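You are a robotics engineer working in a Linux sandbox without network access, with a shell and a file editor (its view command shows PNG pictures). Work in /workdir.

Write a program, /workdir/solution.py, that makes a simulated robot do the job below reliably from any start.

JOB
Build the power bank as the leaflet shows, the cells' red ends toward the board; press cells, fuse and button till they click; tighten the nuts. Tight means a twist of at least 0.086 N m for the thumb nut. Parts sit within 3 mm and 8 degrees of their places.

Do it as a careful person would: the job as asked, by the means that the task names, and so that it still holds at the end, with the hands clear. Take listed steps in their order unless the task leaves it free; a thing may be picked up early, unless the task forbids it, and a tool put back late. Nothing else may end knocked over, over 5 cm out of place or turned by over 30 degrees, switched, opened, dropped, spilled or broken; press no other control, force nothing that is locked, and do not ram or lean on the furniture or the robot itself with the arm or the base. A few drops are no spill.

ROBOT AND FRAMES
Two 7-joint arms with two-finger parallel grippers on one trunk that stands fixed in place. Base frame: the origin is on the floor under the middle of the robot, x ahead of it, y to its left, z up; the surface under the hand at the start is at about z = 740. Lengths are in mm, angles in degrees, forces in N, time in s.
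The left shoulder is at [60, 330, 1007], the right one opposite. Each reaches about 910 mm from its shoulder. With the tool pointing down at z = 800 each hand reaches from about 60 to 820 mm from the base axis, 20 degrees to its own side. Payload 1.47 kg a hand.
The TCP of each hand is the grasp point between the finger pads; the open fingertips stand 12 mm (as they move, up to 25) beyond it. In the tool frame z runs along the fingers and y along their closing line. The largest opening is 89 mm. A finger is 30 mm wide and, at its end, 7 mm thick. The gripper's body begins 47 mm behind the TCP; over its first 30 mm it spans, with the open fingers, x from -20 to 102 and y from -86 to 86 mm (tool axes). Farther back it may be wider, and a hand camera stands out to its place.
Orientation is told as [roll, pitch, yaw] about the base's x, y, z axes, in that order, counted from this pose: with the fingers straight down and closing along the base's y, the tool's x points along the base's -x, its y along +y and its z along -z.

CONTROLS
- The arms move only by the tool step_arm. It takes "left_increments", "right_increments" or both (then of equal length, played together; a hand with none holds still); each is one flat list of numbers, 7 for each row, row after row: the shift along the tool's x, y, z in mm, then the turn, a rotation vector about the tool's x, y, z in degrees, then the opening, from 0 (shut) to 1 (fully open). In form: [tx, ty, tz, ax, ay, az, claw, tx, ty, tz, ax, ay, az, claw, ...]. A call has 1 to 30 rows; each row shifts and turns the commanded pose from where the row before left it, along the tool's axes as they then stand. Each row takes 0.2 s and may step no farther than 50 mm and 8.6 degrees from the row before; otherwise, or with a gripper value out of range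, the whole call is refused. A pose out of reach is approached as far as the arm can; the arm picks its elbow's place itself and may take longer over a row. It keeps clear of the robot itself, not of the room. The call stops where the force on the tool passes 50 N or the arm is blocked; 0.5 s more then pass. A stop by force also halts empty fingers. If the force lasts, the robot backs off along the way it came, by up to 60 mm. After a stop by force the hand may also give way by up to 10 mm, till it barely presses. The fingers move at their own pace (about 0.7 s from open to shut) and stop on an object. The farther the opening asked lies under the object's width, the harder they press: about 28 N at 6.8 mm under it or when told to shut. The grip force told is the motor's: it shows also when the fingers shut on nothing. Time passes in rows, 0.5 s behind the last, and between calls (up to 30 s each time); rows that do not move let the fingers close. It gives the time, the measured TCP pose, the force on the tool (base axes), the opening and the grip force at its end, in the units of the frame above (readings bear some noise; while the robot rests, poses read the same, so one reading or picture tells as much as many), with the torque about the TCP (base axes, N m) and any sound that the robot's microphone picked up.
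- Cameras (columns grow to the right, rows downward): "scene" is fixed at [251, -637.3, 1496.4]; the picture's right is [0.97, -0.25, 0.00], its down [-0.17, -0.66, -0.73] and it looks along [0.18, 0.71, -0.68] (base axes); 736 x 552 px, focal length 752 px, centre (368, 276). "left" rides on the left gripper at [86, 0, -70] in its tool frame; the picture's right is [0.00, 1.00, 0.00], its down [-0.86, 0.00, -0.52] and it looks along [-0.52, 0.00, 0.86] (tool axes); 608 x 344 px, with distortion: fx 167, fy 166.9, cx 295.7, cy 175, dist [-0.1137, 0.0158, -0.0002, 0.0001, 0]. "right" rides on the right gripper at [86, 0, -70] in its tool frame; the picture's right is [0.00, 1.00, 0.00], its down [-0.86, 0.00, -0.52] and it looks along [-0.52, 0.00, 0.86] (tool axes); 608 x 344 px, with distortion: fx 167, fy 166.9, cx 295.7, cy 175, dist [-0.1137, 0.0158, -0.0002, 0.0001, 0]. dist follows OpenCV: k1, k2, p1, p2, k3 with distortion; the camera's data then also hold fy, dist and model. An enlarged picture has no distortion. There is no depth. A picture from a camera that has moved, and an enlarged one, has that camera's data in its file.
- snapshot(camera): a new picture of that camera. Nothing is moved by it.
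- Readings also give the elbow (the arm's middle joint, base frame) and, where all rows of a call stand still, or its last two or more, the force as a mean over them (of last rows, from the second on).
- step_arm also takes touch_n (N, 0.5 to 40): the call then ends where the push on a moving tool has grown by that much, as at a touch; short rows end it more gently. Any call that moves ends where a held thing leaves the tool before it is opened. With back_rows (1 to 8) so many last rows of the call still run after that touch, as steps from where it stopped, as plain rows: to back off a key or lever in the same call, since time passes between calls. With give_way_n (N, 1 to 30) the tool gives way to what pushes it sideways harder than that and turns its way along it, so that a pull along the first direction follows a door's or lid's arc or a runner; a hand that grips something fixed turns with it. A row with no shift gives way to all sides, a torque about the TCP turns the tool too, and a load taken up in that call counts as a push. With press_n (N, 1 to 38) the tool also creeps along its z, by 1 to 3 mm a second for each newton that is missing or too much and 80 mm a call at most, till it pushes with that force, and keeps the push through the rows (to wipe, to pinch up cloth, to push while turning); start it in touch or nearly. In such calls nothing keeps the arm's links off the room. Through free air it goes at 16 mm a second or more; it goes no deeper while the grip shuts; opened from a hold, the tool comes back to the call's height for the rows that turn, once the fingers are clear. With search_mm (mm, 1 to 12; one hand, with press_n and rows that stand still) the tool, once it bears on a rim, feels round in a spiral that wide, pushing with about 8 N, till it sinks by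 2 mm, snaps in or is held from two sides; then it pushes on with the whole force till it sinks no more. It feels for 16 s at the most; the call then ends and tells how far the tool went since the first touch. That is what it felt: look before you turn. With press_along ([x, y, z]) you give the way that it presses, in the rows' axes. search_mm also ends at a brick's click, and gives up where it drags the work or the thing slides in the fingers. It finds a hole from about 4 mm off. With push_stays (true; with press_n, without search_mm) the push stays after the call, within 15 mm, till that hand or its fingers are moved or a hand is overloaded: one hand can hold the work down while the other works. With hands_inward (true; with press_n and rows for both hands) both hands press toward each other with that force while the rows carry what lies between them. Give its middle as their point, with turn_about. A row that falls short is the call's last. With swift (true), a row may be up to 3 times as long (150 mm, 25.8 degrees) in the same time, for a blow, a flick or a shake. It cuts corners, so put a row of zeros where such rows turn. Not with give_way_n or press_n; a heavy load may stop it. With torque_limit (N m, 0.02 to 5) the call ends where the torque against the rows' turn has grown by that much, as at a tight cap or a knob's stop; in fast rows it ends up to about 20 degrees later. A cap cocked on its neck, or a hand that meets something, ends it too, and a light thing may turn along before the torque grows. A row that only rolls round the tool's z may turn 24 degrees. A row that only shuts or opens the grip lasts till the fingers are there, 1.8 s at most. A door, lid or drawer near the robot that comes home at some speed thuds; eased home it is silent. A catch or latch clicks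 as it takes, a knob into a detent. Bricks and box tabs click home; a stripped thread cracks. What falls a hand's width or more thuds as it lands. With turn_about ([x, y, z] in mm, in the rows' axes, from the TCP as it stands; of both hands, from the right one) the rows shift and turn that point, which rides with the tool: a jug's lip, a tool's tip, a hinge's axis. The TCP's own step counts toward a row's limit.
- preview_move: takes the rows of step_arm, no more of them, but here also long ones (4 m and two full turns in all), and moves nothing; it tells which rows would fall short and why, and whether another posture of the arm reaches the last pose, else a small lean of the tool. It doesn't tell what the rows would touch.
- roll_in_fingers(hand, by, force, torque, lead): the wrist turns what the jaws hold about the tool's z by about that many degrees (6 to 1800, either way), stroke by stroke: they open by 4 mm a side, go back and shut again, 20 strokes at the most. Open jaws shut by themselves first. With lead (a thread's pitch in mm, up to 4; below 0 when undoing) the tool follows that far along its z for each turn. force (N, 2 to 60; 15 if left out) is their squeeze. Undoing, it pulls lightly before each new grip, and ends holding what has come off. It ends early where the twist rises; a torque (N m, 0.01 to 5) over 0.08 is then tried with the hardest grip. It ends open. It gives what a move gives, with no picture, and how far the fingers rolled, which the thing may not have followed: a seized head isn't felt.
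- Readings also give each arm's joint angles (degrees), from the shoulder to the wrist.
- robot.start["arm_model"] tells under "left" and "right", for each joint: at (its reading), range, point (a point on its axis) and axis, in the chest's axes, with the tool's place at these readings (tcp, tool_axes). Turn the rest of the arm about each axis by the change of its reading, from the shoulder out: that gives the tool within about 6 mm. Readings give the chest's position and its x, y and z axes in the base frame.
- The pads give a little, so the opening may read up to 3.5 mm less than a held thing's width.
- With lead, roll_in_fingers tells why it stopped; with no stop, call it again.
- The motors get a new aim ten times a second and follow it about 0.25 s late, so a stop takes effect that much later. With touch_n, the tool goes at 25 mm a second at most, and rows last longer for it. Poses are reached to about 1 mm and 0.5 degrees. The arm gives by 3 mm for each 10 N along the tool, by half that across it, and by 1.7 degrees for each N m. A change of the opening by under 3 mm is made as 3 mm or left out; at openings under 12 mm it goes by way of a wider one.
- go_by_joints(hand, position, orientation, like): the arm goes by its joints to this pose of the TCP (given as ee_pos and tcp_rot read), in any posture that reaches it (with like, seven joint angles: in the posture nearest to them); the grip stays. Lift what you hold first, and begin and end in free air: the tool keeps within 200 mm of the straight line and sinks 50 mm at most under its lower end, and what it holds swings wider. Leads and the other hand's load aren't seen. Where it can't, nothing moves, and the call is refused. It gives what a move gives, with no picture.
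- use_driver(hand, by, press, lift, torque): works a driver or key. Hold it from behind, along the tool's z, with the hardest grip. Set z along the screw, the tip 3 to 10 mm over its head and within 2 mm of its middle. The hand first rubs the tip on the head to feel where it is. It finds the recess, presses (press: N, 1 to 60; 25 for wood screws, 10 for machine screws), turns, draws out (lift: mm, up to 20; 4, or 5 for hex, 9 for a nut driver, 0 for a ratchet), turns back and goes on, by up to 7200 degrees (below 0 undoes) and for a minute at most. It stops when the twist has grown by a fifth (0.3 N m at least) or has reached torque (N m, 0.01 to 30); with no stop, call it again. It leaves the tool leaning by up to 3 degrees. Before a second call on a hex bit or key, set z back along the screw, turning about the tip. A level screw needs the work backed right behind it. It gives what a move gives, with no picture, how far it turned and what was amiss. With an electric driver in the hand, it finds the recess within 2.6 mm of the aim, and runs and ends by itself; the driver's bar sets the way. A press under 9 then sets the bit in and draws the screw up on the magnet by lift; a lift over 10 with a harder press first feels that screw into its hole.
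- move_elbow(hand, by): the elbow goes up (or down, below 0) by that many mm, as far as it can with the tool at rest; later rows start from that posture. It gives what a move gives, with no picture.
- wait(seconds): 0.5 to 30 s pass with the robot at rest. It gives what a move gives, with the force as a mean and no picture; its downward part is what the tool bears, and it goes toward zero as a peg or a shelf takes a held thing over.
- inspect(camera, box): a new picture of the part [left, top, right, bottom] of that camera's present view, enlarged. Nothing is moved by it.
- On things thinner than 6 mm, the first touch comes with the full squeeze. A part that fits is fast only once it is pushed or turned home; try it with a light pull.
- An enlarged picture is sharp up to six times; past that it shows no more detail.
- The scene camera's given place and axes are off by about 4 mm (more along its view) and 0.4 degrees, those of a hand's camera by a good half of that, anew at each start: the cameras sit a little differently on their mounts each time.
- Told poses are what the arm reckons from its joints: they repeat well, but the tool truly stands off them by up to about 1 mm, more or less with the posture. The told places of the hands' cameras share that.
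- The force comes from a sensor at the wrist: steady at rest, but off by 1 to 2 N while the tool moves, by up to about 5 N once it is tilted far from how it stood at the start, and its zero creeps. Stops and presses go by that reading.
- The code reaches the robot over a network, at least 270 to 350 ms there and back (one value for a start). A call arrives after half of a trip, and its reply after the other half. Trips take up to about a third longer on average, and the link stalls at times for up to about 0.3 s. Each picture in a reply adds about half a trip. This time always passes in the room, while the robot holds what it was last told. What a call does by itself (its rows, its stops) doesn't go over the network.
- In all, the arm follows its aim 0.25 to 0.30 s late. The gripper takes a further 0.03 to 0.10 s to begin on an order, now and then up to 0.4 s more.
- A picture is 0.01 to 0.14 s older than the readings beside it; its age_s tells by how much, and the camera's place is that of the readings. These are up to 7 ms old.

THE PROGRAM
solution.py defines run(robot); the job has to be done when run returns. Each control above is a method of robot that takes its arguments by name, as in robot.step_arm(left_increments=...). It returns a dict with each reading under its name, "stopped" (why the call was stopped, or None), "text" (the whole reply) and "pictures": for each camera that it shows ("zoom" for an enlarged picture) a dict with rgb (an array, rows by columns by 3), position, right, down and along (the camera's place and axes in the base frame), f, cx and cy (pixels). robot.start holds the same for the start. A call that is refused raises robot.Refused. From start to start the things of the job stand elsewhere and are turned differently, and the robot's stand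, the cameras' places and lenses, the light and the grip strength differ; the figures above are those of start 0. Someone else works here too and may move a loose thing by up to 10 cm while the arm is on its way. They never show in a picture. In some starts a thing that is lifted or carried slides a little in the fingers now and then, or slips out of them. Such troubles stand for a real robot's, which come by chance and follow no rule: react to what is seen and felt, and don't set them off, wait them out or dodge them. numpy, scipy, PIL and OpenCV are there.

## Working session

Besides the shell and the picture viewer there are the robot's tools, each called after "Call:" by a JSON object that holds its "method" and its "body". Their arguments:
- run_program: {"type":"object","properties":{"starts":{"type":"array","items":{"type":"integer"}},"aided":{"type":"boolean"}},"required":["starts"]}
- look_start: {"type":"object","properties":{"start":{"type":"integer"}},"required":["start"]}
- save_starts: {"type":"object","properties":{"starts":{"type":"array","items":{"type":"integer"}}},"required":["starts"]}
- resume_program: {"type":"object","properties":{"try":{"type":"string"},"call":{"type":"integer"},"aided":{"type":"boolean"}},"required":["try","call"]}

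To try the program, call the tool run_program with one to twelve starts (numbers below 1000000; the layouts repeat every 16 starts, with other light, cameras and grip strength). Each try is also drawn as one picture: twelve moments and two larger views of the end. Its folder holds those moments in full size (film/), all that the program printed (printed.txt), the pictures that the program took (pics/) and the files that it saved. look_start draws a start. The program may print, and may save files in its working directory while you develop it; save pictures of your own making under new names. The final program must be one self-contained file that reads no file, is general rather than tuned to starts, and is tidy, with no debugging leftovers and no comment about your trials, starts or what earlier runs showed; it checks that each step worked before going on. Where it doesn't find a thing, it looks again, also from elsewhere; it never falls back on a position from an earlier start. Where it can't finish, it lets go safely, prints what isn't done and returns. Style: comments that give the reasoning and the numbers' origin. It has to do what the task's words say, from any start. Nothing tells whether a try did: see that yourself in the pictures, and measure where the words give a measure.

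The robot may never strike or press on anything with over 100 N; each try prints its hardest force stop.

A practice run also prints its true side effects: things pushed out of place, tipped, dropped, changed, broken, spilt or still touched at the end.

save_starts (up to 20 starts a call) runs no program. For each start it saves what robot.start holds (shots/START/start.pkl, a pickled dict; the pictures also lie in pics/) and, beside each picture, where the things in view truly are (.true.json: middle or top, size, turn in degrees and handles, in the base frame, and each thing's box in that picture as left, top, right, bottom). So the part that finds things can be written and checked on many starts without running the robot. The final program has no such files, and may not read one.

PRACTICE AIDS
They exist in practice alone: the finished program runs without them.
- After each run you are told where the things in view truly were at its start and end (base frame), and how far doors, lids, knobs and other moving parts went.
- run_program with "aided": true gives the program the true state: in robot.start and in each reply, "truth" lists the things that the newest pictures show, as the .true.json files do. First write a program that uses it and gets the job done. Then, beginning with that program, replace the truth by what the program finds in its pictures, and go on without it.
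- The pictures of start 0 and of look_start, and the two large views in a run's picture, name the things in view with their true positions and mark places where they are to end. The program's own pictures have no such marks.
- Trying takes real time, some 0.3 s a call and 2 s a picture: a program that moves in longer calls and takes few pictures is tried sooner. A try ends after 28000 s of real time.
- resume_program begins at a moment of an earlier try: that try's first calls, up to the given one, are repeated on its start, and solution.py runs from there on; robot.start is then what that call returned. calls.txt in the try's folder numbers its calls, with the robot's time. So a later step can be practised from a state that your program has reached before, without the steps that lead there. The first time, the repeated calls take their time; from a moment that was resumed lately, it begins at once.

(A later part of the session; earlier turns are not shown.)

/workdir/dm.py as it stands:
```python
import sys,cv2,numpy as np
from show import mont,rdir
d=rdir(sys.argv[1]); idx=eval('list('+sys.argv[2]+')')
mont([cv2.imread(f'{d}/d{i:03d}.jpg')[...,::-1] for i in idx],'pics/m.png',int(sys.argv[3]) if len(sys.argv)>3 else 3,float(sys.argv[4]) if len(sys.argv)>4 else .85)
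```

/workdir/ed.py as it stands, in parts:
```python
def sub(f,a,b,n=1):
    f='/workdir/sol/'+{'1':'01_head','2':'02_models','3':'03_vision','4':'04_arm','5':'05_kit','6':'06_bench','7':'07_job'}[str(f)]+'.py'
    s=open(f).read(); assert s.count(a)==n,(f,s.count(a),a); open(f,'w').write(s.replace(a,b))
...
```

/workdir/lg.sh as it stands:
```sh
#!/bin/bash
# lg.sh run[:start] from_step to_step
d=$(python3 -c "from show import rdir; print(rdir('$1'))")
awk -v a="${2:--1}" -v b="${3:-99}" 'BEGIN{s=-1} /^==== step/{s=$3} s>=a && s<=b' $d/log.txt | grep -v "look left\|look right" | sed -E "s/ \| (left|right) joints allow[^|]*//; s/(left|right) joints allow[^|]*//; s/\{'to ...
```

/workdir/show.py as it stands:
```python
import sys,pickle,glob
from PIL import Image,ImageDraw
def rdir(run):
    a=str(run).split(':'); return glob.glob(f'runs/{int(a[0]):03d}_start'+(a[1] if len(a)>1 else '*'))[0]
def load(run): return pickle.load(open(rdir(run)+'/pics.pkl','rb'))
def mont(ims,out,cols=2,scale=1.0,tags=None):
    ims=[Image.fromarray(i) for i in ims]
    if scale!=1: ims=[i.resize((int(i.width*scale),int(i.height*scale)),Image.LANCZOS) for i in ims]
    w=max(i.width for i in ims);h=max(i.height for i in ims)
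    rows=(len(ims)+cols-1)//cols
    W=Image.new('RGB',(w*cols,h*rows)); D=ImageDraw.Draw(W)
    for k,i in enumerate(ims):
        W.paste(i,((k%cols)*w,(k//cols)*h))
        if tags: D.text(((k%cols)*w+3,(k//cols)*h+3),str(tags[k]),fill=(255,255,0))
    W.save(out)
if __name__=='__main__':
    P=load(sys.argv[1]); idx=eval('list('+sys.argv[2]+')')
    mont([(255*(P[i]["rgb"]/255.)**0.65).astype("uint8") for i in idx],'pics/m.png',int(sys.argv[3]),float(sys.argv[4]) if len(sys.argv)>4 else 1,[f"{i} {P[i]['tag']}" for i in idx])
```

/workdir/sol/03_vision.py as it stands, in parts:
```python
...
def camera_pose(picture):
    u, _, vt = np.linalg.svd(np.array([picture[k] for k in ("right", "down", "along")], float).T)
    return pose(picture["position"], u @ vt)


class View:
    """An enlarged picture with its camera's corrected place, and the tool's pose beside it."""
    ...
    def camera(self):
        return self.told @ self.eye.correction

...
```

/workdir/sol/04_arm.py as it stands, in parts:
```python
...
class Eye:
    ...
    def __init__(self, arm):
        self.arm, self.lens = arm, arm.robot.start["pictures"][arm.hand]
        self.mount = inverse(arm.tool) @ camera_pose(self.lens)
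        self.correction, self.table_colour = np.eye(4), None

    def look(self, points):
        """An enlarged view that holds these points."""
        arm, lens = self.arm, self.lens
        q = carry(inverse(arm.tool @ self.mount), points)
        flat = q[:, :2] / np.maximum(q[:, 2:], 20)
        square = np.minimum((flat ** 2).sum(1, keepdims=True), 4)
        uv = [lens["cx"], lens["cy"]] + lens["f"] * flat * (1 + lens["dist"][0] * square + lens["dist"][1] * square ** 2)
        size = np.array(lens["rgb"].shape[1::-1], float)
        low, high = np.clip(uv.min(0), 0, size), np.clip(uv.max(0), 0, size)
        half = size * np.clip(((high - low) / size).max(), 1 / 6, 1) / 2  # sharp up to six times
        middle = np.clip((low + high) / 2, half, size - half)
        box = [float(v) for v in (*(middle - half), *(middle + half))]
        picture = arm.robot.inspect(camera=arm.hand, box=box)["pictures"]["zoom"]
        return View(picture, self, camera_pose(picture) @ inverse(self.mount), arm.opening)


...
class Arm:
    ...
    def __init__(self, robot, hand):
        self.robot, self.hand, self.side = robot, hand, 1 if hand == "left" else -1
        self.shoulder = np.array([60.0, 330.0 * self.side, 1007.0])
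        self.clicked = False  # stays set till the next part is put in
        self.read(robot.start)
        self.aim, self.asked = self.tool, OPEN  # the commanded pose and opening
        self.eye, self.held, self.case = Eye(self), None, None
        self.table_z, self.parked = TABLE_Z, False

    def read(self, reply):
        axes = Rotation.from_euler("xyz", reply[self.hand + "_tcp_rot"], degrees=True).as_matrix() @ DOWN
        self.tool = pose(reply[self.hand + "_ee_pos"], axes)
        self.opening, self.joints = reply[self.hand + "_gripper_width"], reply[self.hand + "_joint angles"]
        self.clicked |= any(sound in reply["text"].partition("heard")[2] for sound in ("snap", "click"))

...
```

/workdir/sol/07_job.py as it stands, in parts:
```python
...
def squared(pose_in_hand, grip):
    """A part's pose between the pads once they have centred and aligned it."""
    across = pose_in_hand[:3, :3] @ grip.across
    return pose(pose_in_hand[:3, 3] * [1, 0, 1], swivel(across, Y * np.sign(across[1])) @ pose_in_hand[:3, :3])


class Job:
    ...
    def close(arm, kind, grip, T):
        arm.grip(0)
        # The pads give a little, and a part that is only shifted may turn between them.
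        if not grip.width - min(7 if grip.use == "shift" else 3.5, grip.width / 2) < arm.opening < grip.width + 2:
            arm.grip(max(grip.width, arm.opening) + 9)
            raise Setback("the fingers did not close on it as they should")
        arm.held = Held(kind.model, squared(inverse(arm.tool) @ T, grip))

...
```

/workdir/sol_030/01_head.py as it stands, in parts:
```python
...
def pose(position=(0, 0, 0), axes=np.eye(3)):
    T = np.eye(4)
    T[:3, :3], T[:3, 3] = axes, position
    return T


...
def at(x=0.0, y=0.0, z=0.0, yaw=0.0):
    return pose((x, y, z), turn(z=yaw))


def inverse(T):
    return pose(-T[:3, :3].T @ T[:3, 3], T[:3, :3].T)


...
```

```bash
cd /workdir; cp -r sol sol_031; cat ed.py; cat > e1.py <<'E'
from ed import *
sub(4,'''        self.mount = inverse(arm.tool) @ camera_pose(self.lens)
        self.correction, self.table_colour = np.eye(4), None
''','''        self.correction, self.table_colour, self.pairs = np.eye(4), None, []
        self.compare(self.lens)

    def compare(self, picture):
        """The tool's reading has an offset and a jitter that its camera's told place lacks. Least squares
        over all pairs of the two give that offset and the camera's mount. Gives the tool's pose by the camera."""
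        arm, told = self.arm, camera_pose(picture)
        self.pairs.append((arm.reading, told))
        slopes = np.vstack([np.hstack([tool[:3, :3], -np.eye(3, 2)]) for tool, _ in self.pairs] + [0.5 * np.eye(2, 5, 3)])
        gaps = np.concatenate([(camera - tool)[:3, 3] for tool, camera in self.pairs] + [np.zeros(2)])
        place, arm.offset = np.split(np.append(np.linalg.lstsq(slopes, gaps, rcond=None)[0], 0), 2)
        axes = Rotation.from_matrix([tool[:3, :3].T @ camera[:3, :3] for tool, camera in self.pairs]).mean()
        self.mount = pose(place, axes.as_matrix())
        return told @ inverse(self.mount)
''')
sub(4,'''        return View(picture, self, camera_pose(picture) @ inverse(self.mount), arm.opening)
''','''        return View(picture, self, self.compare(picture), arm.opening)
''')
sub(4,'''        self.clicked = False  # stays set till the next part is put in
''','''        self.clicked = False  # stays set till the next part is put in
        self.offset = np.zeros(3)
''')
sub(4,'''        self.tool = pose(reply[self.hand + "_ee_pos"], axes)
''','''        self.reading = pose(reply[self.hand + "_ee_pos"], axes)
        self.tool = at(*-self.offset) @ self.reading
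''')
sub(7,"squared(inverse(arm.tool) @ T, grip))","squared(inverse(arm.aim) @ T, grip))")
E
python3 e1.py; W=210 ./lg.sh 31:28 1 2 | grep -v look | cut -c1-200 | sed -n 40,130p
```

```text
def sub(f,a,b,n=1):
    f='/workdir/sol/'+{'1':'01_head','2':'02_models','3':'03_vision','4':'04_arm','5':'05_kit','6':'06_bench','7':'07_job'}[str(f)]+'.py'
    s=open(f).read(); assert s.count(a)==n,(f,s.count(a),a); open(f,'w').write(s.replace(a,b))
def cut(f,a,b,new):
    """replace from a up to (not including) b"""
    f='/workdir/sol/'+{'1':'01_head','2':'02_models','3':'03_vision','4':'04_arm','5':'05_kit','6':'06_bench','7':'07_job'}[str(f)]+'.py'
    s=open(f).read(); assert s.count(a)==1,(f,s.count(a),a); i=s.index(a); j=s.index(b,i+1); open(f,'w').write(s[:i]+new+s[j:])
#89 t208.9 l 2  [483.6 70.9 907.1] [0.0 -44.9 -89.9] F [1.6 -0.9 0.8] w 31.2 J3 16 J7 63 
#90 t212.7 l 14  [299.2 500.8 998.2] [0.1 -0.3 -145.0] F [0.6 -0.3 0.2] w 31.2 J3 -12 J7 7 
#91 t217.3 r 18  [459.9 -330.4 979.2] [-0.1 -0.1 179.8] F [0.4 0.4 0.0] w 18.6 J3 -64 J7 31 
#92 t220.0 r go_by_joints {'position': [459.95 -330.2 979.6] 'orientation': [0 0 180] 'like': [0 0 0 115 0 65 0]} [460.3 -330.1 979.3] [-0.1 0.0 -179.9] F [0.4 0.1 0.2] w 18.6 J3 -0 J7 -0 
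#93 t223.1 r 11  [472.3 -70.4 837.7] [0.0 0.0 -179.9] F [0.8 0.0 0.3] w 18.6 J3 16 J7 36 
#94 t224.7 r 3  [414.7 -69.6 837.4] [-0.1 -0.3 179.5] F [0.6 -0.1 0.3] w 18.6 J3 19 J7 39 
  @ in hand [  11.16   -0.     25.6  -127.18 -127.18    0.22] [  11.16    0.64   24.52 -127.19 -127.19    0.19] 0.89 [d018]
  @ sight [409.05 -68.05 754.86  -0.04  -0.18 -89.83] 0.76 [0.08 0.02 0.12] [d019]
VARIANT 9 (0 0)
#96 t226.7 r 1  [414.9 -68.5 833.0] [0.5 -0.4 -179.9] F [0.6 0.3 0.2] w 18.6 J3 19 J7 39 
#97 t230.8 r 20 T3 [415.3 -67.8 799.9] [0.0 0.1 -180.0] F [0.5 0.3 0.8] w 18.6 J3 18 J7 41 | stopped in row 16 (right hand): TOUCH
  @ lowered 6.48 [ 0.28 -0.44 -6.48] 
  @ pic touch [d020]
  TRUTH touch {'name': 'circuit board' 'centre': [409.0 -68.0 764.0] 'yaw': -90.0 'tilt': 0 'foot_top_z': [754.0 774.0]}
  TRUTH touch {'name': 'orange fuse' 'centre': [426.0 -68.0 773.0] 'yaw': -90.0 'tilt': 1 'foot_top_z': [764.0 782.0]}
#99 t233.0 r 2 {'press_n': 4 'press_along': [-0.09584169838019271 0.07081412689115126 0.9928744776064382]} [416.1 -68.0 799.8] [-0.1 0.4 179.9] F [0.0 -1.7 5.9] w 18.6 J3 18 J7 41 
#100 t235.0 r 5 {'press_n': 4 'press_along': [0.0 -2.168404344971009e-19 0.9999999999989999]} [422.5 -71.0 800.6] [-4.8 -9.6 -179.7] F [-1.1 -1.4 6.7] w 18.6 J3 20 J7 28 
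#101 t236.3 r 2 {'press_n': 14 'press_along': [-0.1002533812622382 0.06058246112751359 0.9931158164822771]} [422.5 -71.0 800.5] [-4.8 -9.3 -179.7] F [-1.6 -3.5 14.1] w 18.6 J3 20 J7 28 
  @ fuse sank 0.1 [0.02 0.01 0.1 ] 
#102 t253.3 r 2 {'press_n': 14 'press_along': [-0.10031436479196412 0.060708865679669655 0.9931019393004474] 'search_mm': 2.5} [419.4 -72.7 795.7] [-4.2 -8.8 -177.8] F [1.2 0.2 1.1] w 18.6 J3 20 J7 27
  @ fuse sank 5.19 [-2.25  2.13  5.19] 
  @ pic started True [d021]
  TRUTH started True {'name': 'circuit board' 'centre': [409.0 -70.0 765.0] 'yaw': -89.0 'tilt': 9 'foot_top_z': [751.0 780.0]}
  TRUTH started True {'name': 'orange fuse' 'centre': [426.0 -70.0 767.0] 'yaw': -89.0 'tilt': 8 'foot_top_z': [757.0 777.0]}
#104 t255.3 r 2 {'press_n': 22 'press_along': [-0.10182922741308043 0.05806463832983769 0.993105888723915]} [419.5 -72.4 795.3] [-3.6 -8.3 -177.9] F [-2.9 -4.2 20.4] w 18.6 J3 19 J7 28 
#105 t256.8 r 2 {'press_n': 28 'press_along': [-0.10148341970261304 0.05884237433567125 0.9930955092568088]} [419.5 -72.4 794.9] [-3.4 -8.1 -178.0] F [-4.9 -6.3 29.0] w 18.6 J3 19 J7 28 
#106 t258.2 r 2 {'press_n': 34 'press_along': [-0.10131481570750511 0.05921843872660611 0.993090370827838]} [419.8 -72.3 794.8] [-3.1 -7.9 -178.1] F [-6.7 -8.3 37.5] w 18.6 J3 19 J7 29 
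#107 t259.7 r 2 {'press_n': 2 'press_along': [-0.10109517500093013 0.05963714160270076 0.9930876985095658]} [419.9 -72.6 795.4] [-4.0 -8.5 -177.8] F [1.5 -0.7 3.9] w 18.6 J3 19 J7 27 
#108 t261.5 r 1  [420.0 -72.9 795.8] [-4.1 -8.8 -177.8] F [0.5 0.2 0.8] w 23.9 J3 20 J7 27 | heard: snap
  @ SETBACK it did not click 
#109 t262.9 r 2  [418.4 -72.8 824.5] [-4.2 -8.7 -177.8] F [0.4 -0.2 0.0] w 23.9 J3 20 J7 26 
#110 t265.2 r 6  [351.9 -111.8 853.4] [-0.2 0.0 -150.0] F [0.5 0.2 0.4] w 88.9 J3 22 J7 2 
#112 t267.5 r 4  [426.0 -68.8 854.2] [-0.2 -0.1 -150.1] F [0.6 0.0 0.2] w 88.9 J3 22 J7 8 
  @ spot fuse [425.34 -70.01 770.54   0.01  -0.01 -89.68] 0.62 [d022]
  @ spot fuse [425.34 -70.01 770.54   0.01  -0.01 -89.68] 0.62 [d023]
  @ spot fuse [427.9  -69.93 772.96  69.57  68.84  68.84] 0.46 [d024]
  @ spot fuse [427.9  -69.93 772.96  69.57  68.84  68.84] 0.46 [d025]
  @ plan right turn 2.26 22.2 [411.9  -69.76 796.41] -0.6 [d026]
#114 t275.5 r 20  [411.2 -69.8 830.7] [-0.2 0.2 -0.5] F [0.6 0.0 0.4] w 22.4 J3 31 J7 -138 
  @ measure [428.18 -70.06 773.57  69.81  68.45  68.46] [428.42 -70.09 773.58  69.55  68.86  68.85] 0.53 0.6 [d027]
  @ plan right turn 2.34 22.2 [412.42 -69.93 797.03] -0.58 [d028]
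#116 t278.0 r 1  [412.8 -69.8 826.9] [-0.2 0.1 -0.5] F [0.5 -0.2 0.4] w 22.4 J3 31 J7 -138 
#117 t280.9 r 10 T3 [412.8 -69.9 797.1] [0.3 0.0 -0.5] F [0.5 -0.2 0.5] w 22.4 J3 30 J7 -136 
#118 t282.3 r 1  [412.7 -70.0 797.2] [0.3 0.1 -0.5] F [0.6 -0.1 0.6] w 19.4 J3 30 J7 -136 
#119 t283.6 r 2  [412.8 -70.0 831.9] [0.3 0.1 -0.5] F [0.4 -0.2 0.2] w 19.4 J3 31 J7 -139 
#120 t290.6 r 30  [465.7 -38.2 863.2] [-0.1 -33.7 157.4] F [0.0 -0.5 0.1] w 19.4 J3 10 J7 41 
#121 t293.8 r 11  [483.0 -27.4 865.5] [0.0 -45.1 90.1] F [0.2 -0.1 0.0] w 19.4 J3 11 J7 59 
#122 t299.4 l 23  [482.5 96.4 891.9] [0.3 44.7 90.3] F [1.6 -1.0 1.0] w 31.2 J3 -58 J7 -124 
#124 t301.7 l 4  [482.9 39.7 884.7] [0.3 44.7 90.4] F [1.6 -0.8 1.0] w 31.2 J3 -55 J7 -122 
  @ offered [-0.11 -0.3  -1.08 11.16  0.77 -1.33] 0.51 [d029]
  @ offered [d030]
#126 t303.9 l 2  [482.3 37.8 870.6] [-2.5 56.1 87.7] F [2.0 -0.7 1.5] w 31.2 J3 -51 J7 -137 
#127 t306.0 l 7 T3 [483.1 31.4 867.2] [-2.5 56.1 87.7] F [1.4 -0.3 2.2] w 31.2 J3 -50 J7 -137 | stopped in row 6 (left hand): TOUCH
  @ SETBACK the second hand met something 
#128 t307.4 l 2  [482.3 72.3 894.8] [-2.8 56.2 87.6] F [1.7 -1.0 1.3] w 31.2 J3 -54 J7 -136 
  @ set down [ 600.   -110.    742.3    80.91   46.76   46.76] 
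#129 t313.2 l 24  [299.6 500.0 1000.5] [0.2 0.2 -145.0] F [0.5 -0.4 0.3] w 31.2 J3 -5 J7 3 
#130 t320.2 r 30  [569.8 -91.6 837.6] [-0.2 -7.3 -70.1] F [0.5 -0.1 0.1] w 19.4 J3 24 J7 -68 
#131 t322.5 r 7  [586.8 -102.7 826.6] [-0.2 0.0 -29.9] F [0.5 -0.4 -0.1] w 19.4 J3 33 J7 -112 
#132 t325.7 r 21 T3 [586.1 -103.2 782.4] [-0.3 0.0 -29.9] F [0.3 -0.3 0.4] w 19.4 J3 30 J7 -110 | stopped in row 11 (right hand): TOUCH
#133 t327.1 r 1  [586.3 -103.1 782.3] [-0.3 0.0 -29.9] F [0.3 -0.2 0.1] w 28.1 J3 30 J7 -110 
#134 t328.6 r 3  [586.6 -102.9 825.3] [-0.2 0.0 -29.9] F [0.4 -0.3 0.2] w 28.1 J3 33 J7 -112 
#135 t333.4 r 18  [516.9 -132.8 854.8] [-0.1 0.2 -165.1] F [0.5 0.0 0.3] w 88.9 J3 14 J7 12 
#137 t336.0 r 4  [599.8 -109.6 854.6] [-0.1 0.1 -165.1] F [0.2 -0.2 0.3] w 88.9 J3 13 J7 12 
  @ spot fuse [ 592.98 -109.62  742.29   54.03  -88.98  -88.97] 0.4 [d031]
  @ spot fuse [ 592.98 -109.62  742.29   54.03  -88.98  -88.97] 0.4 [d032]
  @ plan right shift 21.69 28.0 [ 604.05 -115.38  766.47] 152.54 [d033]
#139 t340.4 r 7  [601.0 -114.1 825.9] [-0.1 3.5 152.6] F [0.1 -0.2 0.4] w 27.7 J3 4 J7 54 
  @ measure [ 591.61 -108.39  741.91   53.9   -89.13  -89.12] [ 591.73 -108.46  741.91   54.    -89.03  -89.02] 0.49 0.5 [d034]
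  @ plan right shift 22.5 28.0 [ 604.14 -114.93  765.35] -27.53 [d035]
#141 t348.2 r 24  [603.9 -113.9 824.6] [0.1 0.0 -27.7] F [0.1 -0.1 0.1] w 27.7 J3 37 J7 -114 
  @ measure [ 592.57 -109.47  742.4    53.45  -89.63  -89.59] [ 592.7  -109.35  742.4    53.38  -89.71  -89.67] 0.28 0.28 [d036]
  @ SETBACK it is no longer where it was 
#143 t354.4 r 19  [509.7 -132.2 855.7] [-0.1 0.2 -164.8] F [0.3 -0.2 0.5] w 88.9 J3 21 J7 13 
#145 t356.8 r 4  [593.4 -110.2 854.2] [-0.1 -0.1 -164.8] F [0.1 -0.4 0.4] w 88.9 J3 19 J7 14 
  @ spot fuse [ 599.58 -109.66  758.6    80.81   47.     47.  ] 0.36 [d037]
  @ spot fuse [ 599.58 -109.66  758.6    80.81   47.     47.  ] 0.36 [d038]
  @ plan right shift 14.52 28.0 [ 611.09 -116.2   782.42] 150.37 [d039]
#147 t361.0 r 7  [609.2 -115.1 824.4] [0.1 1.5 150.5] F [0.2 -0.2 0.7] w 27.7 J3 9 J7 56 
  @ measure [ 599.83 -109.68  758.72   80.87   46.86   46.86] [ 599.87 -109.69  758.72   80.87   46.85   46.85] 0.6 0.71 [d040]
  @ plan right shift 14.03 28.0 [ 611.34 -116.26  782.55] 150.16 [d041]
#149 t363.3 r 1  [610.7 -115.2 820.0] [0.1 1.5 150.1] F [0.1 -0.4 0.4] w 27.7 J3 9 J7 57 
#150 t366.5 r 11 T3 [611.1 -116.7 783.2] [-0.1 1.9 150.1] F [0.2 -0.3 0.5] w 27.7 J3 8 J7 57 
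#151 t368.0 r 1  [611.3 -116.6 783.5] [-0.2 1.9 150.1] F [0.2 -0.2 0.6] w 18.6 J3 8 J7 57 
#152 t369.6 r 3  [609.7 -115.4 826.6] [-0.1 1.9 150.1] F [0.4 -0.2 -0.1] w 18.6 J3 8 J7 57 
  @ set down [ 580.   -160.    742.3    80.89   46.81   46.81] 
#153 t371.3 r 3  [590.5 -166.0 827.9] [0.3 1.9 150.1] F [0.1 -0.1 0.1] w 18.6 J3 8 J7 52 
#154 t374.5 r 21 T3 [590.7 -166.1 783.1] [0.2 1.9 150.1] F [0.1 -0.4 0.9] w 18.6 J3 7 J7 53 | stopped in row 11 (right hand): TOUCH
#155 t375.8 r 1  [590.9 -166.1 783.1] [0.2 1.9 150.1] F [0.1 -0.3 0.3] w 27.4 J3 7 J7 53 
#156 t377.4 r 3  [589.9 -166.0 825.0] [0.2 1.9 150.1] F [0.1 -0.3 0.1] w 27.4 J3 8 J7 52 
#157 t379.8 r 7  [497.0 -182.6 855.0] [-0.2 0.2 -165.1] F [0.2 -0.1 0.3] w 88.9 J3 16 J7 6 
```

```bash
cd /workdir; for s in 29 34 39; do echo "=== $s"; W=190 ./lg.sh 31:$s 1 2 | grep -E "@ (spot|plan|measure|SETBACK|set down|fuse sank|lowered)|TOUCH|heard|left the" | grep -v "^  @ pic" | awk '!s[$0]++' | cut -c1-170 | head -48; done
```

```text
=== 29
  @ spot fuse [610.75 -25.23 744.36  84.99  34.92  34.93] 0.67 [d016]
  @ spot fuse [610.75 -25.23 744.36  84.99  34.92  34.93] 0.67 [d017]
  @ plan right shift 18.23 23.9 [617.66 -29.27 767.82] 149.68 [d018]
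  @ measure [610.73 -25.05 743.48  84.68  36.16  36.06] [610.74 -25.02 743.5   84.63  36.36  36.24] 0.66 0.75 [d019]
  @ plan right shift 17.33 23.9 [617.8  -28.85 766.95] 151.45 [d020]
#91 t202.4 r 14 T3 [617.5 -28.6 771.1] [0.0 -0.2 151.4] F [-0.6 0.2 0.4] w 23.5 J3 2 J7 58 | stopped in row 14 (right hand): TOUCH
  @ SETBACK the fingers met something on the way down 
  @ spot fuse [610.89 -25.31 742.88  85.01  34.87  34.87] 0.71 [d021]
  @ spot fuse [610.89 -25.31 742.88  85.01  34.87  34.87] 0.71 [d022]
  @ plan right shift 19.08 22.2 [620.72 -35.28 766.33] 134.6 [d023]
  @ measure [610.89 -25.17 744.09  84.9   35.38  35.33] [610.77 -25.02 744.11  84.91  35.38  35.33] 0.74 0.76 [d024]
  @ plan right shift 18.78 22.2 [620.73 -34.89 767.54] 135.23 [d025]
#100 t218.6 r 14 T3 [620.8 -35.3 771.1] [-0.2 -0.1 135.3] F [-0.1 0.8 0.3] w 22.4 J3 -1 J7 72 | stopped in row 12 (right hand): TOUCH
  @ spot fuse [610.61 -24.99 743.6  100.37  40.34  32.37] 0.82 [d026]
  @ spot fuse [610.61 -24.99 743.6  100.37  40.34  32.37] 0.82 [d027]
  @ plan right shift 16.25 23.9 [621.51 -33.73 764.07] 150.82 [d028]
  @ measure [610.54 -24.99 743.43 102.27  42.28  30.34] [610.58 -25.02 743.45 102.29  42.22  30.29] 0.78 0.75 [d029]
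  @ plan right shift 15.97 23.9 [622.5  -34.06 763.21] 150.63 [d030]
#109 t235.4 r 16 T3 [623.7 -35.1 769.7] [-4.7 -18.3 150.5] F [-0.4 0.5 0.6] w 24.4 J3 6 J7 45 | stopped in row 14 (right hand): TOUCH
  @ spot fuse [610.6  -25.13 744.23 101.33  40.47  32.82] 0.76 [d031]
  @ spot fuse [610.6  -25.13 744.23 101.33  40.47  32.82] 0.76 [d032]
  @ plan right shift 16.89 22.2 [624.42 -39.85 762.61] 135.67 [d033]
  @ measure [610.94 -25.2  742.92  85.07  34.69  34.69] [610.94 -25.18 742.93  85.08  34.66  34.66] 0.59 0.84 [d034]
  @ plan right shift 21.88 24.6 [616.53 -30.9  768.18] 134.33 [d035]
  @ measure [610.94 -25.27 744.47  84.92  35.32  35.31] [610.99 -25.29 744.48  84.92  35.36  35.34] 0.81 0.76 [d036]
  @ plan right shift 22.18 22.2 [616.68 -30.94 769.72] 135.22 [d037]
  @ set down [ 390.   -150.    742.3    61.41   80.32   80.32] 
#126 t268.3 r 21 T3 [397.9 -147.6 771.3] [0.1 0.1 -164.9] F [-0.3 0.3 0.6] w 18.8 J3 4 J7 14 | stopped in row 18 (right hand): TOUCH
  @ spot fuse [ 390.29 -148.78  742.21   61.1    80.71   80.71] 0.66 [d038]
  @ spot fuse [ 390.29 -148.78  742.21   61.1    80.71   80.71] 0.66 [d039]
  @ plan left turn 0.99 28.0 [ 374.89 -153.11  765.66] 15.74 
  @ spot fuse [ 390.79 -149.32  743.16   61.33   80.42   80.42] 0.62 [d040]
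  @ spot fuse [ 390.79 -149.32  743.16   61.33   80.42   80.42] 0.62 [d041]
  @ plan left turn 0.39 28.0 [ 375.36 -153.55  766.61] 15.34 
  @ measure [ 390.81 -149.46  743.3    61.25   80.33   80.51] [ 390.82 -149.47  743.3    61.24   80.32   80.52] 0.77 0.67 [d042]
  @ plan left turn 0.39 28.0 [ 375.34 -153.73  766.71] 15.36 
#162 t346.8 r 20 T3 [562.3 -117.4 801.0] [-0.2 0.2 -180.0] F [-0.3 0.4 0.3] w 18.8 J3 11 J7 28 | stopped in row 16 (right hand): TOUCH
  @ lowered 6.44 [ 0.27  0.   -6.44] 
  @ fuse sank 0.29 [ 0.15 -0.08  0.29] 
  @ fuse sank 5.38 [0.84 3.44 5.38] 
  @ SETBACK it did not click 
  @ spot fuse [ 575.53 -121.25  771.66   -0.23   -1.35  -89.62] 0.64 [d049]
  @ spot fuse [ 575.53 -121.25  771.66   -0.23   -1.35  -89.62] 0.64 [d050]
#184 t386.1 r 16 T3 [573.2 -122.4 800.4] [-0.3 0.2 -90.0] F [-0.4 0.5 0.7] w 0.0 J3 22 J7 -58 | stopped in row 16 (right hand): TOUCH
=== 34
  @ spot fuse [ 323.65 -126.3   741.95   90.     -0.1    -0.1 ] 0.51 [d008]
  @ spot fuse [ 323.65 -126.3   741.95   90.     -0.1    -0.1 ] 0.51 [d009]
  @ plan left turn 0.6 28.0 [ 323.69 -110.3   765.4 ] -90.13 
  @ measure [ 323.75 -126.5   742.4    89.88    0.26    0.23] [ 323.75 -126.53  742.4    89.86    0.25    0.23] 0.76 0.67 [d010]
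  @ plan left turn 0.6 28.0 [ 323.68 -110.47  765.81] -89.69 
#82 t200.1 r 3  [513.6 -69.6 837.8] [0.2 0.0 179.9] F [0.8 0.2 0.0] w 0.0 J3 16 J7 35 | stopped in row 3 (right hand): the held thing left the tool; the commanded pose is
  @ SETBACK it slipped out of the fingers 
  @ spot fuse [521.15 -72.94 768.79  68.99 -69.72 -69.73] 0.68 [d013]
  @ spot fuse [521.15 -72.94 768.79  68.99 -69.72 -69.73] 0.68 [d014]
  @ plan right shift 13.36 29.7 [513.45 -70.79 792.25] 164.39 [d015]
  @ measure [521.22 -72.88 768.95  53.23 -55.2  -76.77] [521.24 -72.86 768.96  53.22 -55.22 -76.8 ] 0.92 0.69 [d016]
  @ plan right shift 11.71 28.0 [516.11 -72.18 795.78] 179.42 [d017]
  @ measure [521.05 -73.03 769.15  58.73 -60.45 -73.51] [521.06 -73.07 769.16  58.71 -60.48 -73.55] 0.89 0.49 [d018]
  @ plan right shift 12.57 28.0 [512.58 -72.38 795.11] 179.95 [d019]
  @ set down [350.   -60.   742.9   69.4  -69.09 -69.09] 
#96 t228.0 r 21 T3 [336.5 -59.7 767.9] [0.1 -0.1 -179.9] F [0.4 -0.2 0.8] w 18.8 J3 21 J7 50 | stopped in row 20 (right hand): TOUCH
  @ spot fuse [350.54 -59.99 743.15  69.47 -69.   -68.99] 0.57 [d020]
  @ spot fuse [350.54 -59.99 743.15  69.47 -69.   -68.99] 0.57 [d021]
  @ plan right turn 0.21 28.0 [366.53 -59.88 766.59] -179.61 
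  @ measure [350.62 -59.73 743.17  69.18 -69.38 -69.41] [350.64 -59.72 743.17  69.18 -69.36 -69.4 ] 0.77 0.67 [d022]
  @ plan right turn 0.21 28.0 [366.66 -59.76 766.61] 179.86 
#123 t283.0 l 3  [511.2 -69.1 838.0] [-0.1 -0.4 -179.9] F [-0.2 0.5 -0.6] w 0.0 J3 19 J7 49 | stopped in row 3 (left hand): the held thing left the tool; the commanded po
  @ spot fuse [521.97 -67.89 774.08  -0.01   0.   -90.08] 0.52 [d025]
  @ spot fuse [521.97 -67.89 774.08  -0.01   0.   -90.08] 0.52 [d026]
  @ spot fuse [526.54 -69.43 767.94  -0.     0.   -89.8 ] 0.56 [d027]
  @ spot fuse [526.54 -69.43 767.94  -0.     0.   -89.8 ] 0.56 [d028]
  @ spot fuse [425.09  -1.63 742.95  38.25 103.8  103.79] 0.64 [d029]
  @ spot fuse [425.09  -1.63 742.95  38.25 103.8  103.79] 0.64 [d030]
  @ plan right shift 19.2 22.2 [430.28   4.46 766.39] -130.46 [d031]
  @ measure [425.15  -1.61 742.78  39.3  102.92 102.93] [425.17  -1.61 742.78  39.41 102.83 102.85] 0.85 0.74 [d032]
  @ plan right shift 19.2 24.6 [430.51   4.34 766.22] -131.94 [d033]
#152 t329.1 r 15 T3 [431.0 4.2 776.3] [-0.2 -0.2 -131.8] F [0.6 0.0 0.6] w 24.4 J3 4 J7 -5 | stopped in row 11 (right hand): TOUCH
  @ SETBACK the fingers met something on the way down 
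  @ spot fuse [425.23  -1.6  743.03  39.5  102.76 102.78] 0.65 [d034]
  @ spot fuse [425.23  -1.6  743.03  39.5  102.76 102.78] 0.65 [d035]
  @ plan right shift 19.8 24.6 [434.6    8.79 766.47] -132.05 [d036]
  @ measure [425.46  -1.62 742.92  39.52 102.76 102.79] [425.49  -1.62 742.93  39.48 102.79 102.82] 0.83 0.67 [d037]
  @ plan right shift 19.8 28.0 [434.86   8.78 766.38] -132.0 [d038]
#163 t345.7 r 14 T3 [434.8 9.3 776.3] [-0.1 0.2 -131.7] F [0.7 0.2 0.8] w 27.6 J3 5 J7 -4 | stopped in row 11 (right hand): TOUCH
  @ spot fuse [425.02  -1.45 742.9   38.79 103.35 103.36] 0.65 [d039]
  @ spot fuse [425.02  -1.45 742.9   38.79 103.35 103.36] 0.65 [d040]
  @ plan right shift 20.41 23.9 [428.55   5.73 766.36] -116.14 [d041]
  @ measure [425.19  -1.52 742.94  39.27 102.94 102.94] [425.19  -1.52 742.94  39.25 102.96 102.96] 0.87 0.73 [d042]
  @ plan right shift 19.91 23.9 [428.79   5.63 766.39] -116.75 [d043]
#172 t360.1 r 15 T3 [428.7 5.3 776.6] [0.0 0.0 -116.8] F [0.5 -0.2 0.9] w 24.4 J3 6 J7 -18 | stopped in row 12 (right hand): TOUCH
  @ spot fuse [425.35  -1.66 742.99  39.36 102.88 102.89] 0.64 [d044]
  @ spot fuse [425.35  -1.66 742.99  39.36 102.88 102.89] 0.64 [d045]
  @ plan right shift 20.8 22.2 [425.35  -1.66 766.44] -131.86 [d046]
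=== 39
  @ spot fuse [ 410.86 -211.25  741.89   89.9    -4.34   -4.34] 0.57 [d008]
  @ spot fuse [ 410.86 -211.25  741.89   89.9    -4.34   -4.34] 0.57 [d009]
  @ plan right turn 1.45 28.0 [ 412.4  -195.31  765.33] -95.53 
  @ measure [ 410.63 -211.26  741.85   89.78   -4.72   -4.75] [ 410.6  -211.25  741.85   89.76   -4.71   -4.73] 0.74 0.66 [d010]
  @ plan right turn 1.41 28.0 [ 412.29 -195.28  765.26] -96.01 
#107 t248.0 l 20 T3 [568.4 -71.3 801.2] [0.1 -0.5 180.0] F [0.3 -0.4 0.8] w 18.7 J3 -46 J7 17 | stopped in row 16 (left hand): TOUCH
  @ lowered 7.27 [ 0.68  0.14 -7.27] 
  @ fuse sank 0.63 [-0.19  0.25  0.63] 
  @ fuse sank 5.45 [-2.98 -1.26  5.45] 
  @ SETBACK it did not click 
  @ spot fuse [577.22 -70.83 777.17  48.54  46.36  81.21] 0.49 [d017]
  @ spot fuse [577.22 -70.83 777.17  48.54  46.36  81.21] 0.49 [d018]
  @ plan left shift 4.65 24.6 [565.8  -71.3  797.65] 178.99 [d019]
  @ measure [577.44 -70.73 777.43  51.88  45.83  82.61] [577.48 -70.72 777.43  51.91  45.78  82.53] 0.64 0.28 [d020]
  @ plan left turn 2.28 28.0 [552.45 -71.78 790.77] -2.22 [d021]
  @ measure [575.38 -71.13 775.15  40.78  40.    82.52] [575.43 -71.06 775.15  40.79  39.98  82.49] 0.59 0.65 [d022]
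  @ plan left shift 4.71 24.6 [560.95 -70.87 793.59] 179.02 [d023]
  @ measure [575.29 -70.94 774.77  69.96  68.24  68.24] [575.01 -70.72 774.77  70.01  68.15  68.15] 0.35 0.26 [d024]
  @ SETBACK it is no longer where it was 
  @ spot fuse [573.24 -71.62 770.28   0.01  -0.01 -90.36] 0.75 [d025]
  @ spot fuse [573.24 -71.62 770.28   0.01  -0.01 -90.36] 0.75 [d026]
  @ spot fuse [576.4  -70.39 775.8   42.88  53.2   80.2 ] 0.46 [d027]
  @ spot fuse [576.4  -70.39 775.8   42.88  53.2   80.2 ] 0.46 [d028]
  @ plan left shift 6.69 28.0 [571.46 -68.19 801.72] -173.92 [d029]
  @ measure [576.67 -70.2  776.57  66.99  72.74  72.75] [576.82 -70.12 776.57  67.05  72.66  72.66] 0.49 0.3 [d030]
  @ spot fuse [573.23 -71.3  769.97   2.55  -1.53 -90.64] 0.81 [d031]
  @ spot fuse [573.23 -71.3  769.97   2.55  -1.53 -90.64] 0.81 [d032]
  @ spot fuse [577.14 -70.52 775.19  69.23  69.36  69.37] 0.42 [d033]
  @ spot fuse [577.14 -70.52 775.19  69.23  69.36  69.37] 0.42 [d034]
  @ spot fuse [577.16 -70.38 775.38  69.33  69.21  69.21] 0.42 [d035]
  @ spot fuse [577.16 -70.38 775.38  69.33  69.21  69.21] 0.42 [d036]
  @ spot fuse [576.34 -70.28 774.85  66.6   73.31  73.31] 0.29 [d037]
  @ spot fuse [576.34 -70.28 774.85  66.6   73.31  73.31] 0.29 [d038]
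  @ spot fuse [571.5  -69.57 766.83  69.94  68.25  68.25] 0.31 [d039]
  @ spot fuse [571.5  -69.57 766.83  69.94  68.25  68.25] 0.31 [d040]
  @ spot fuse [573.1  -70.35 769.24   2.53   1.79 -90.13] 0.56 [d041]
  @ spot fuse [573.1  -70.35 769.24   2.53   1.79 -90.13] 0.56 [d042]
  @ spot fuse [576.54 -69.41 775.18  46.9   48.27  80.56] 0.45 [d043]
  @ spot fuse [576.54 -69.41 775.18  46.9   48.27  80.56] 0.45 [d044]
  @ plan right turn 1.76 28.0 [551.21 -69.43 787.99] 0.82 [d045]
  @ measure [574.66 -69.6  772.7   43.91  44.36  81.1 ] [574.71 -69.7  772.69  43.91  44.37  81.1 ] 0.61 0.71 [d046]
  @ plan right shift 4.52 24.6 [561.85 -69.36 792.29] 179.86 [d047]
  @ measure [575.06 -69.85 773.83  69.8   68.47  68.48] [575.1  -69.95 773.83  69.71  68.62  68.63] 0.52 0.16 [d048]
  @ spot fuse [574.44 -69.38 772.17  -0.01   0.   -89.56] 0.55 [d049]
  @ spot fuse [574.44 -69.38 772.17  -0.01   0.   -89.56] 0.55 [d050]
#176 t407.9 r 16 T3 [572.0 -69.1 800.1] [-0.1 -0.1 -90.2] F [0.4 0.6 0.4] w 0.0 J3 21 J7 -53 | stopped in row 16 (right hand): TOUCH
#177 t409.2 r 2 {'press_n': 22 'press_along': [-0.05448390439651942 -0.10592034666967931 0.9928808510194466]} [574.6 -69.6 797.1] [0.6 0.1 -90.3] F [1.4 -0.8 11.1] w 0.0 
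```

```bash
cd /workdir; python3 dm.py 31:29 '[16,18,19,20,35,37]' 2 1.2; cp pics/m.png pics/m1.png; python3 dm.py 31:34 '[29,31,32,33,38,46]' 2 1.2; W=190 ./lg.sh 31:34 1 2 | tail -30 | cut -c1-170
```

```text
  @ plan right shift 19.91 23.9 [428.79   5.63 766.39] -116.75 [d043]
#171 t356.9 r 1  [429.1 5.6 821.0] [-0.2 0.1 -116.5] F [0.9 0.0 0.1] w 24.4 J3 7 J7 -19 
#172 t360.1 r 15 T3 [428.7 5.3 776.6] [0.0 0.0 -116.8] F [0.5 -0.2 0.9] w 24.4 J3 6 J7 -18 | stopped in row 12 (right hand): TOUCH
  @ SETBACK the fingers met something on the way down 
#173 t361.3 r 2  [428.5 5.3 824.6] [0.1 0.1 -116.8] F [0.8 0.2 -0.2] w 24.4 J3 7 J7 -19 
#174 t363.3 r 4  [364.6 -62.1 854.1] [0.2 0.2 -135.3] F [0.9 0.2 0.1] w 88.8 J3 6 J7 -3 
#176 t365.5 r 4  [446.0 -100.5 855.2] [0.1 0.1 -134.8] F [0.8 0.2 0.1] w 88.8 J3 2 J7 -14 
  @ spot fuse [425.35  -1.66 742.99  39.36 102.88 102.89] 0.64 [d044]
  @ spot fuse [425.35  -1.66 742.99  39.36 102.88 102.89] 0.64 [d045]
  @ plan right shift 20.8 22.2 [425.35  -1.66 766.44] -131.86 [d046]
#178 t368.8 r 4  [425.5 -1.6 824.8] [0.2 -0.1 -132.2] F [0.9 0.0 0.1] w 21.6 J3 6 J7 -4 
  @ measure [425.04  -1.54 742.8   39.35 102.93 102.83] [425.02  -1.53 742.81  39.4  102.89 102.78] 0.86 0.75 [d047]
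  @ plan right shift 21.0 22.2 [425.02  -1.51 766.25] -131.94 [d048]
#180 t371.4 r 1  [424.3 -1.0 820.2] [0.2 -0.1 -131.7] F [0.9 0.2 0.2] w 21.6 J3 6 J7 -4 
#181 t374.5 r 15 T3 [424.1 -1.7 776.6] [0.1 -0.1 -131.7] F [1.0 0.1 0.1] w 21.6 J3 6 J7 -3 | stopped in row 12 (right hand): TOUCH
  @ SETBACK the fingers met something on the way down 
#182 t375.8 r 2  [424.1 -1.2 824.8] [-0.3 0.0 -132.1] F [0.8 -0.1 -0.3] w 21.6 J3 7 J7 -4 
#183 t377.7 r 4  [365.1 -62.3 854.9] [0.2 -0.2 -135.1] F [0.9 0.3 0.0] w 88.8 J3 7 J7 -4 
#185 t379.8 r 4  [446.9 -101.3 854.6] [-0.1 0.1 -135.0] F [0.7 0.1 0.0] w 88.8 J3 2 J7 -14 
  @ spot fuse [425.15  -1.65 742.73  38.82 103.34 103.34] 0.65 [d049]
  @ spot fuse [425.15  -1.65 742.73  38.82 103.34 103.34] 0.65 [d050]
  @ plan right shift 20.9 22.2 [430.42   4.37 766.18] -131.17 [d051]
#187 t383.4 r 5  [430.4 4.6 824.8] [-0.2 0.0 -131.0] F [0.9 0.0 0.2] w 22.4 J3 7 J7 -5 
  @ measure [425.3   -1.74 743.01  39.43 102.8  102.86] [425.3   -1.75 743.01  39.43 102.79 102.86] 0.84 0.73 [d052]
  @ plan right shift 21.6 22.2 [430.64   4.19 766.46] -131.96 [d053]
#189 t386.1 r 1  [430.0 3.6 820.7] [-0.2 -0.1 -132.0] F [1.0 0.3 0.0] w 22.4 J3 7 J7 -4 
#190 t389.2 r 15 T3 [430.2 4.0 776.5] [-0.2 -0.1 -132.0] F [0.7 -0.1 1.2] w 22.4 J3 7 J7 -3 | stopped in row 12 (right hand): TOUCH
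  @ SETBACK the fingers met something on the way down 
#191 t390.6 r 2  [429.4 3.7 824.6] [-0.2 0.0 -132.0] F [0.6 0.0 -0.1] w 22.4 J3 8 J7 -4 
#192 t394.9 r 17  [299.7 -499.4 1000.1] [-0.1 0.4 145.1] F [1.0 0.1 0.2] w 22.4 J3 -22 J7 14 
```

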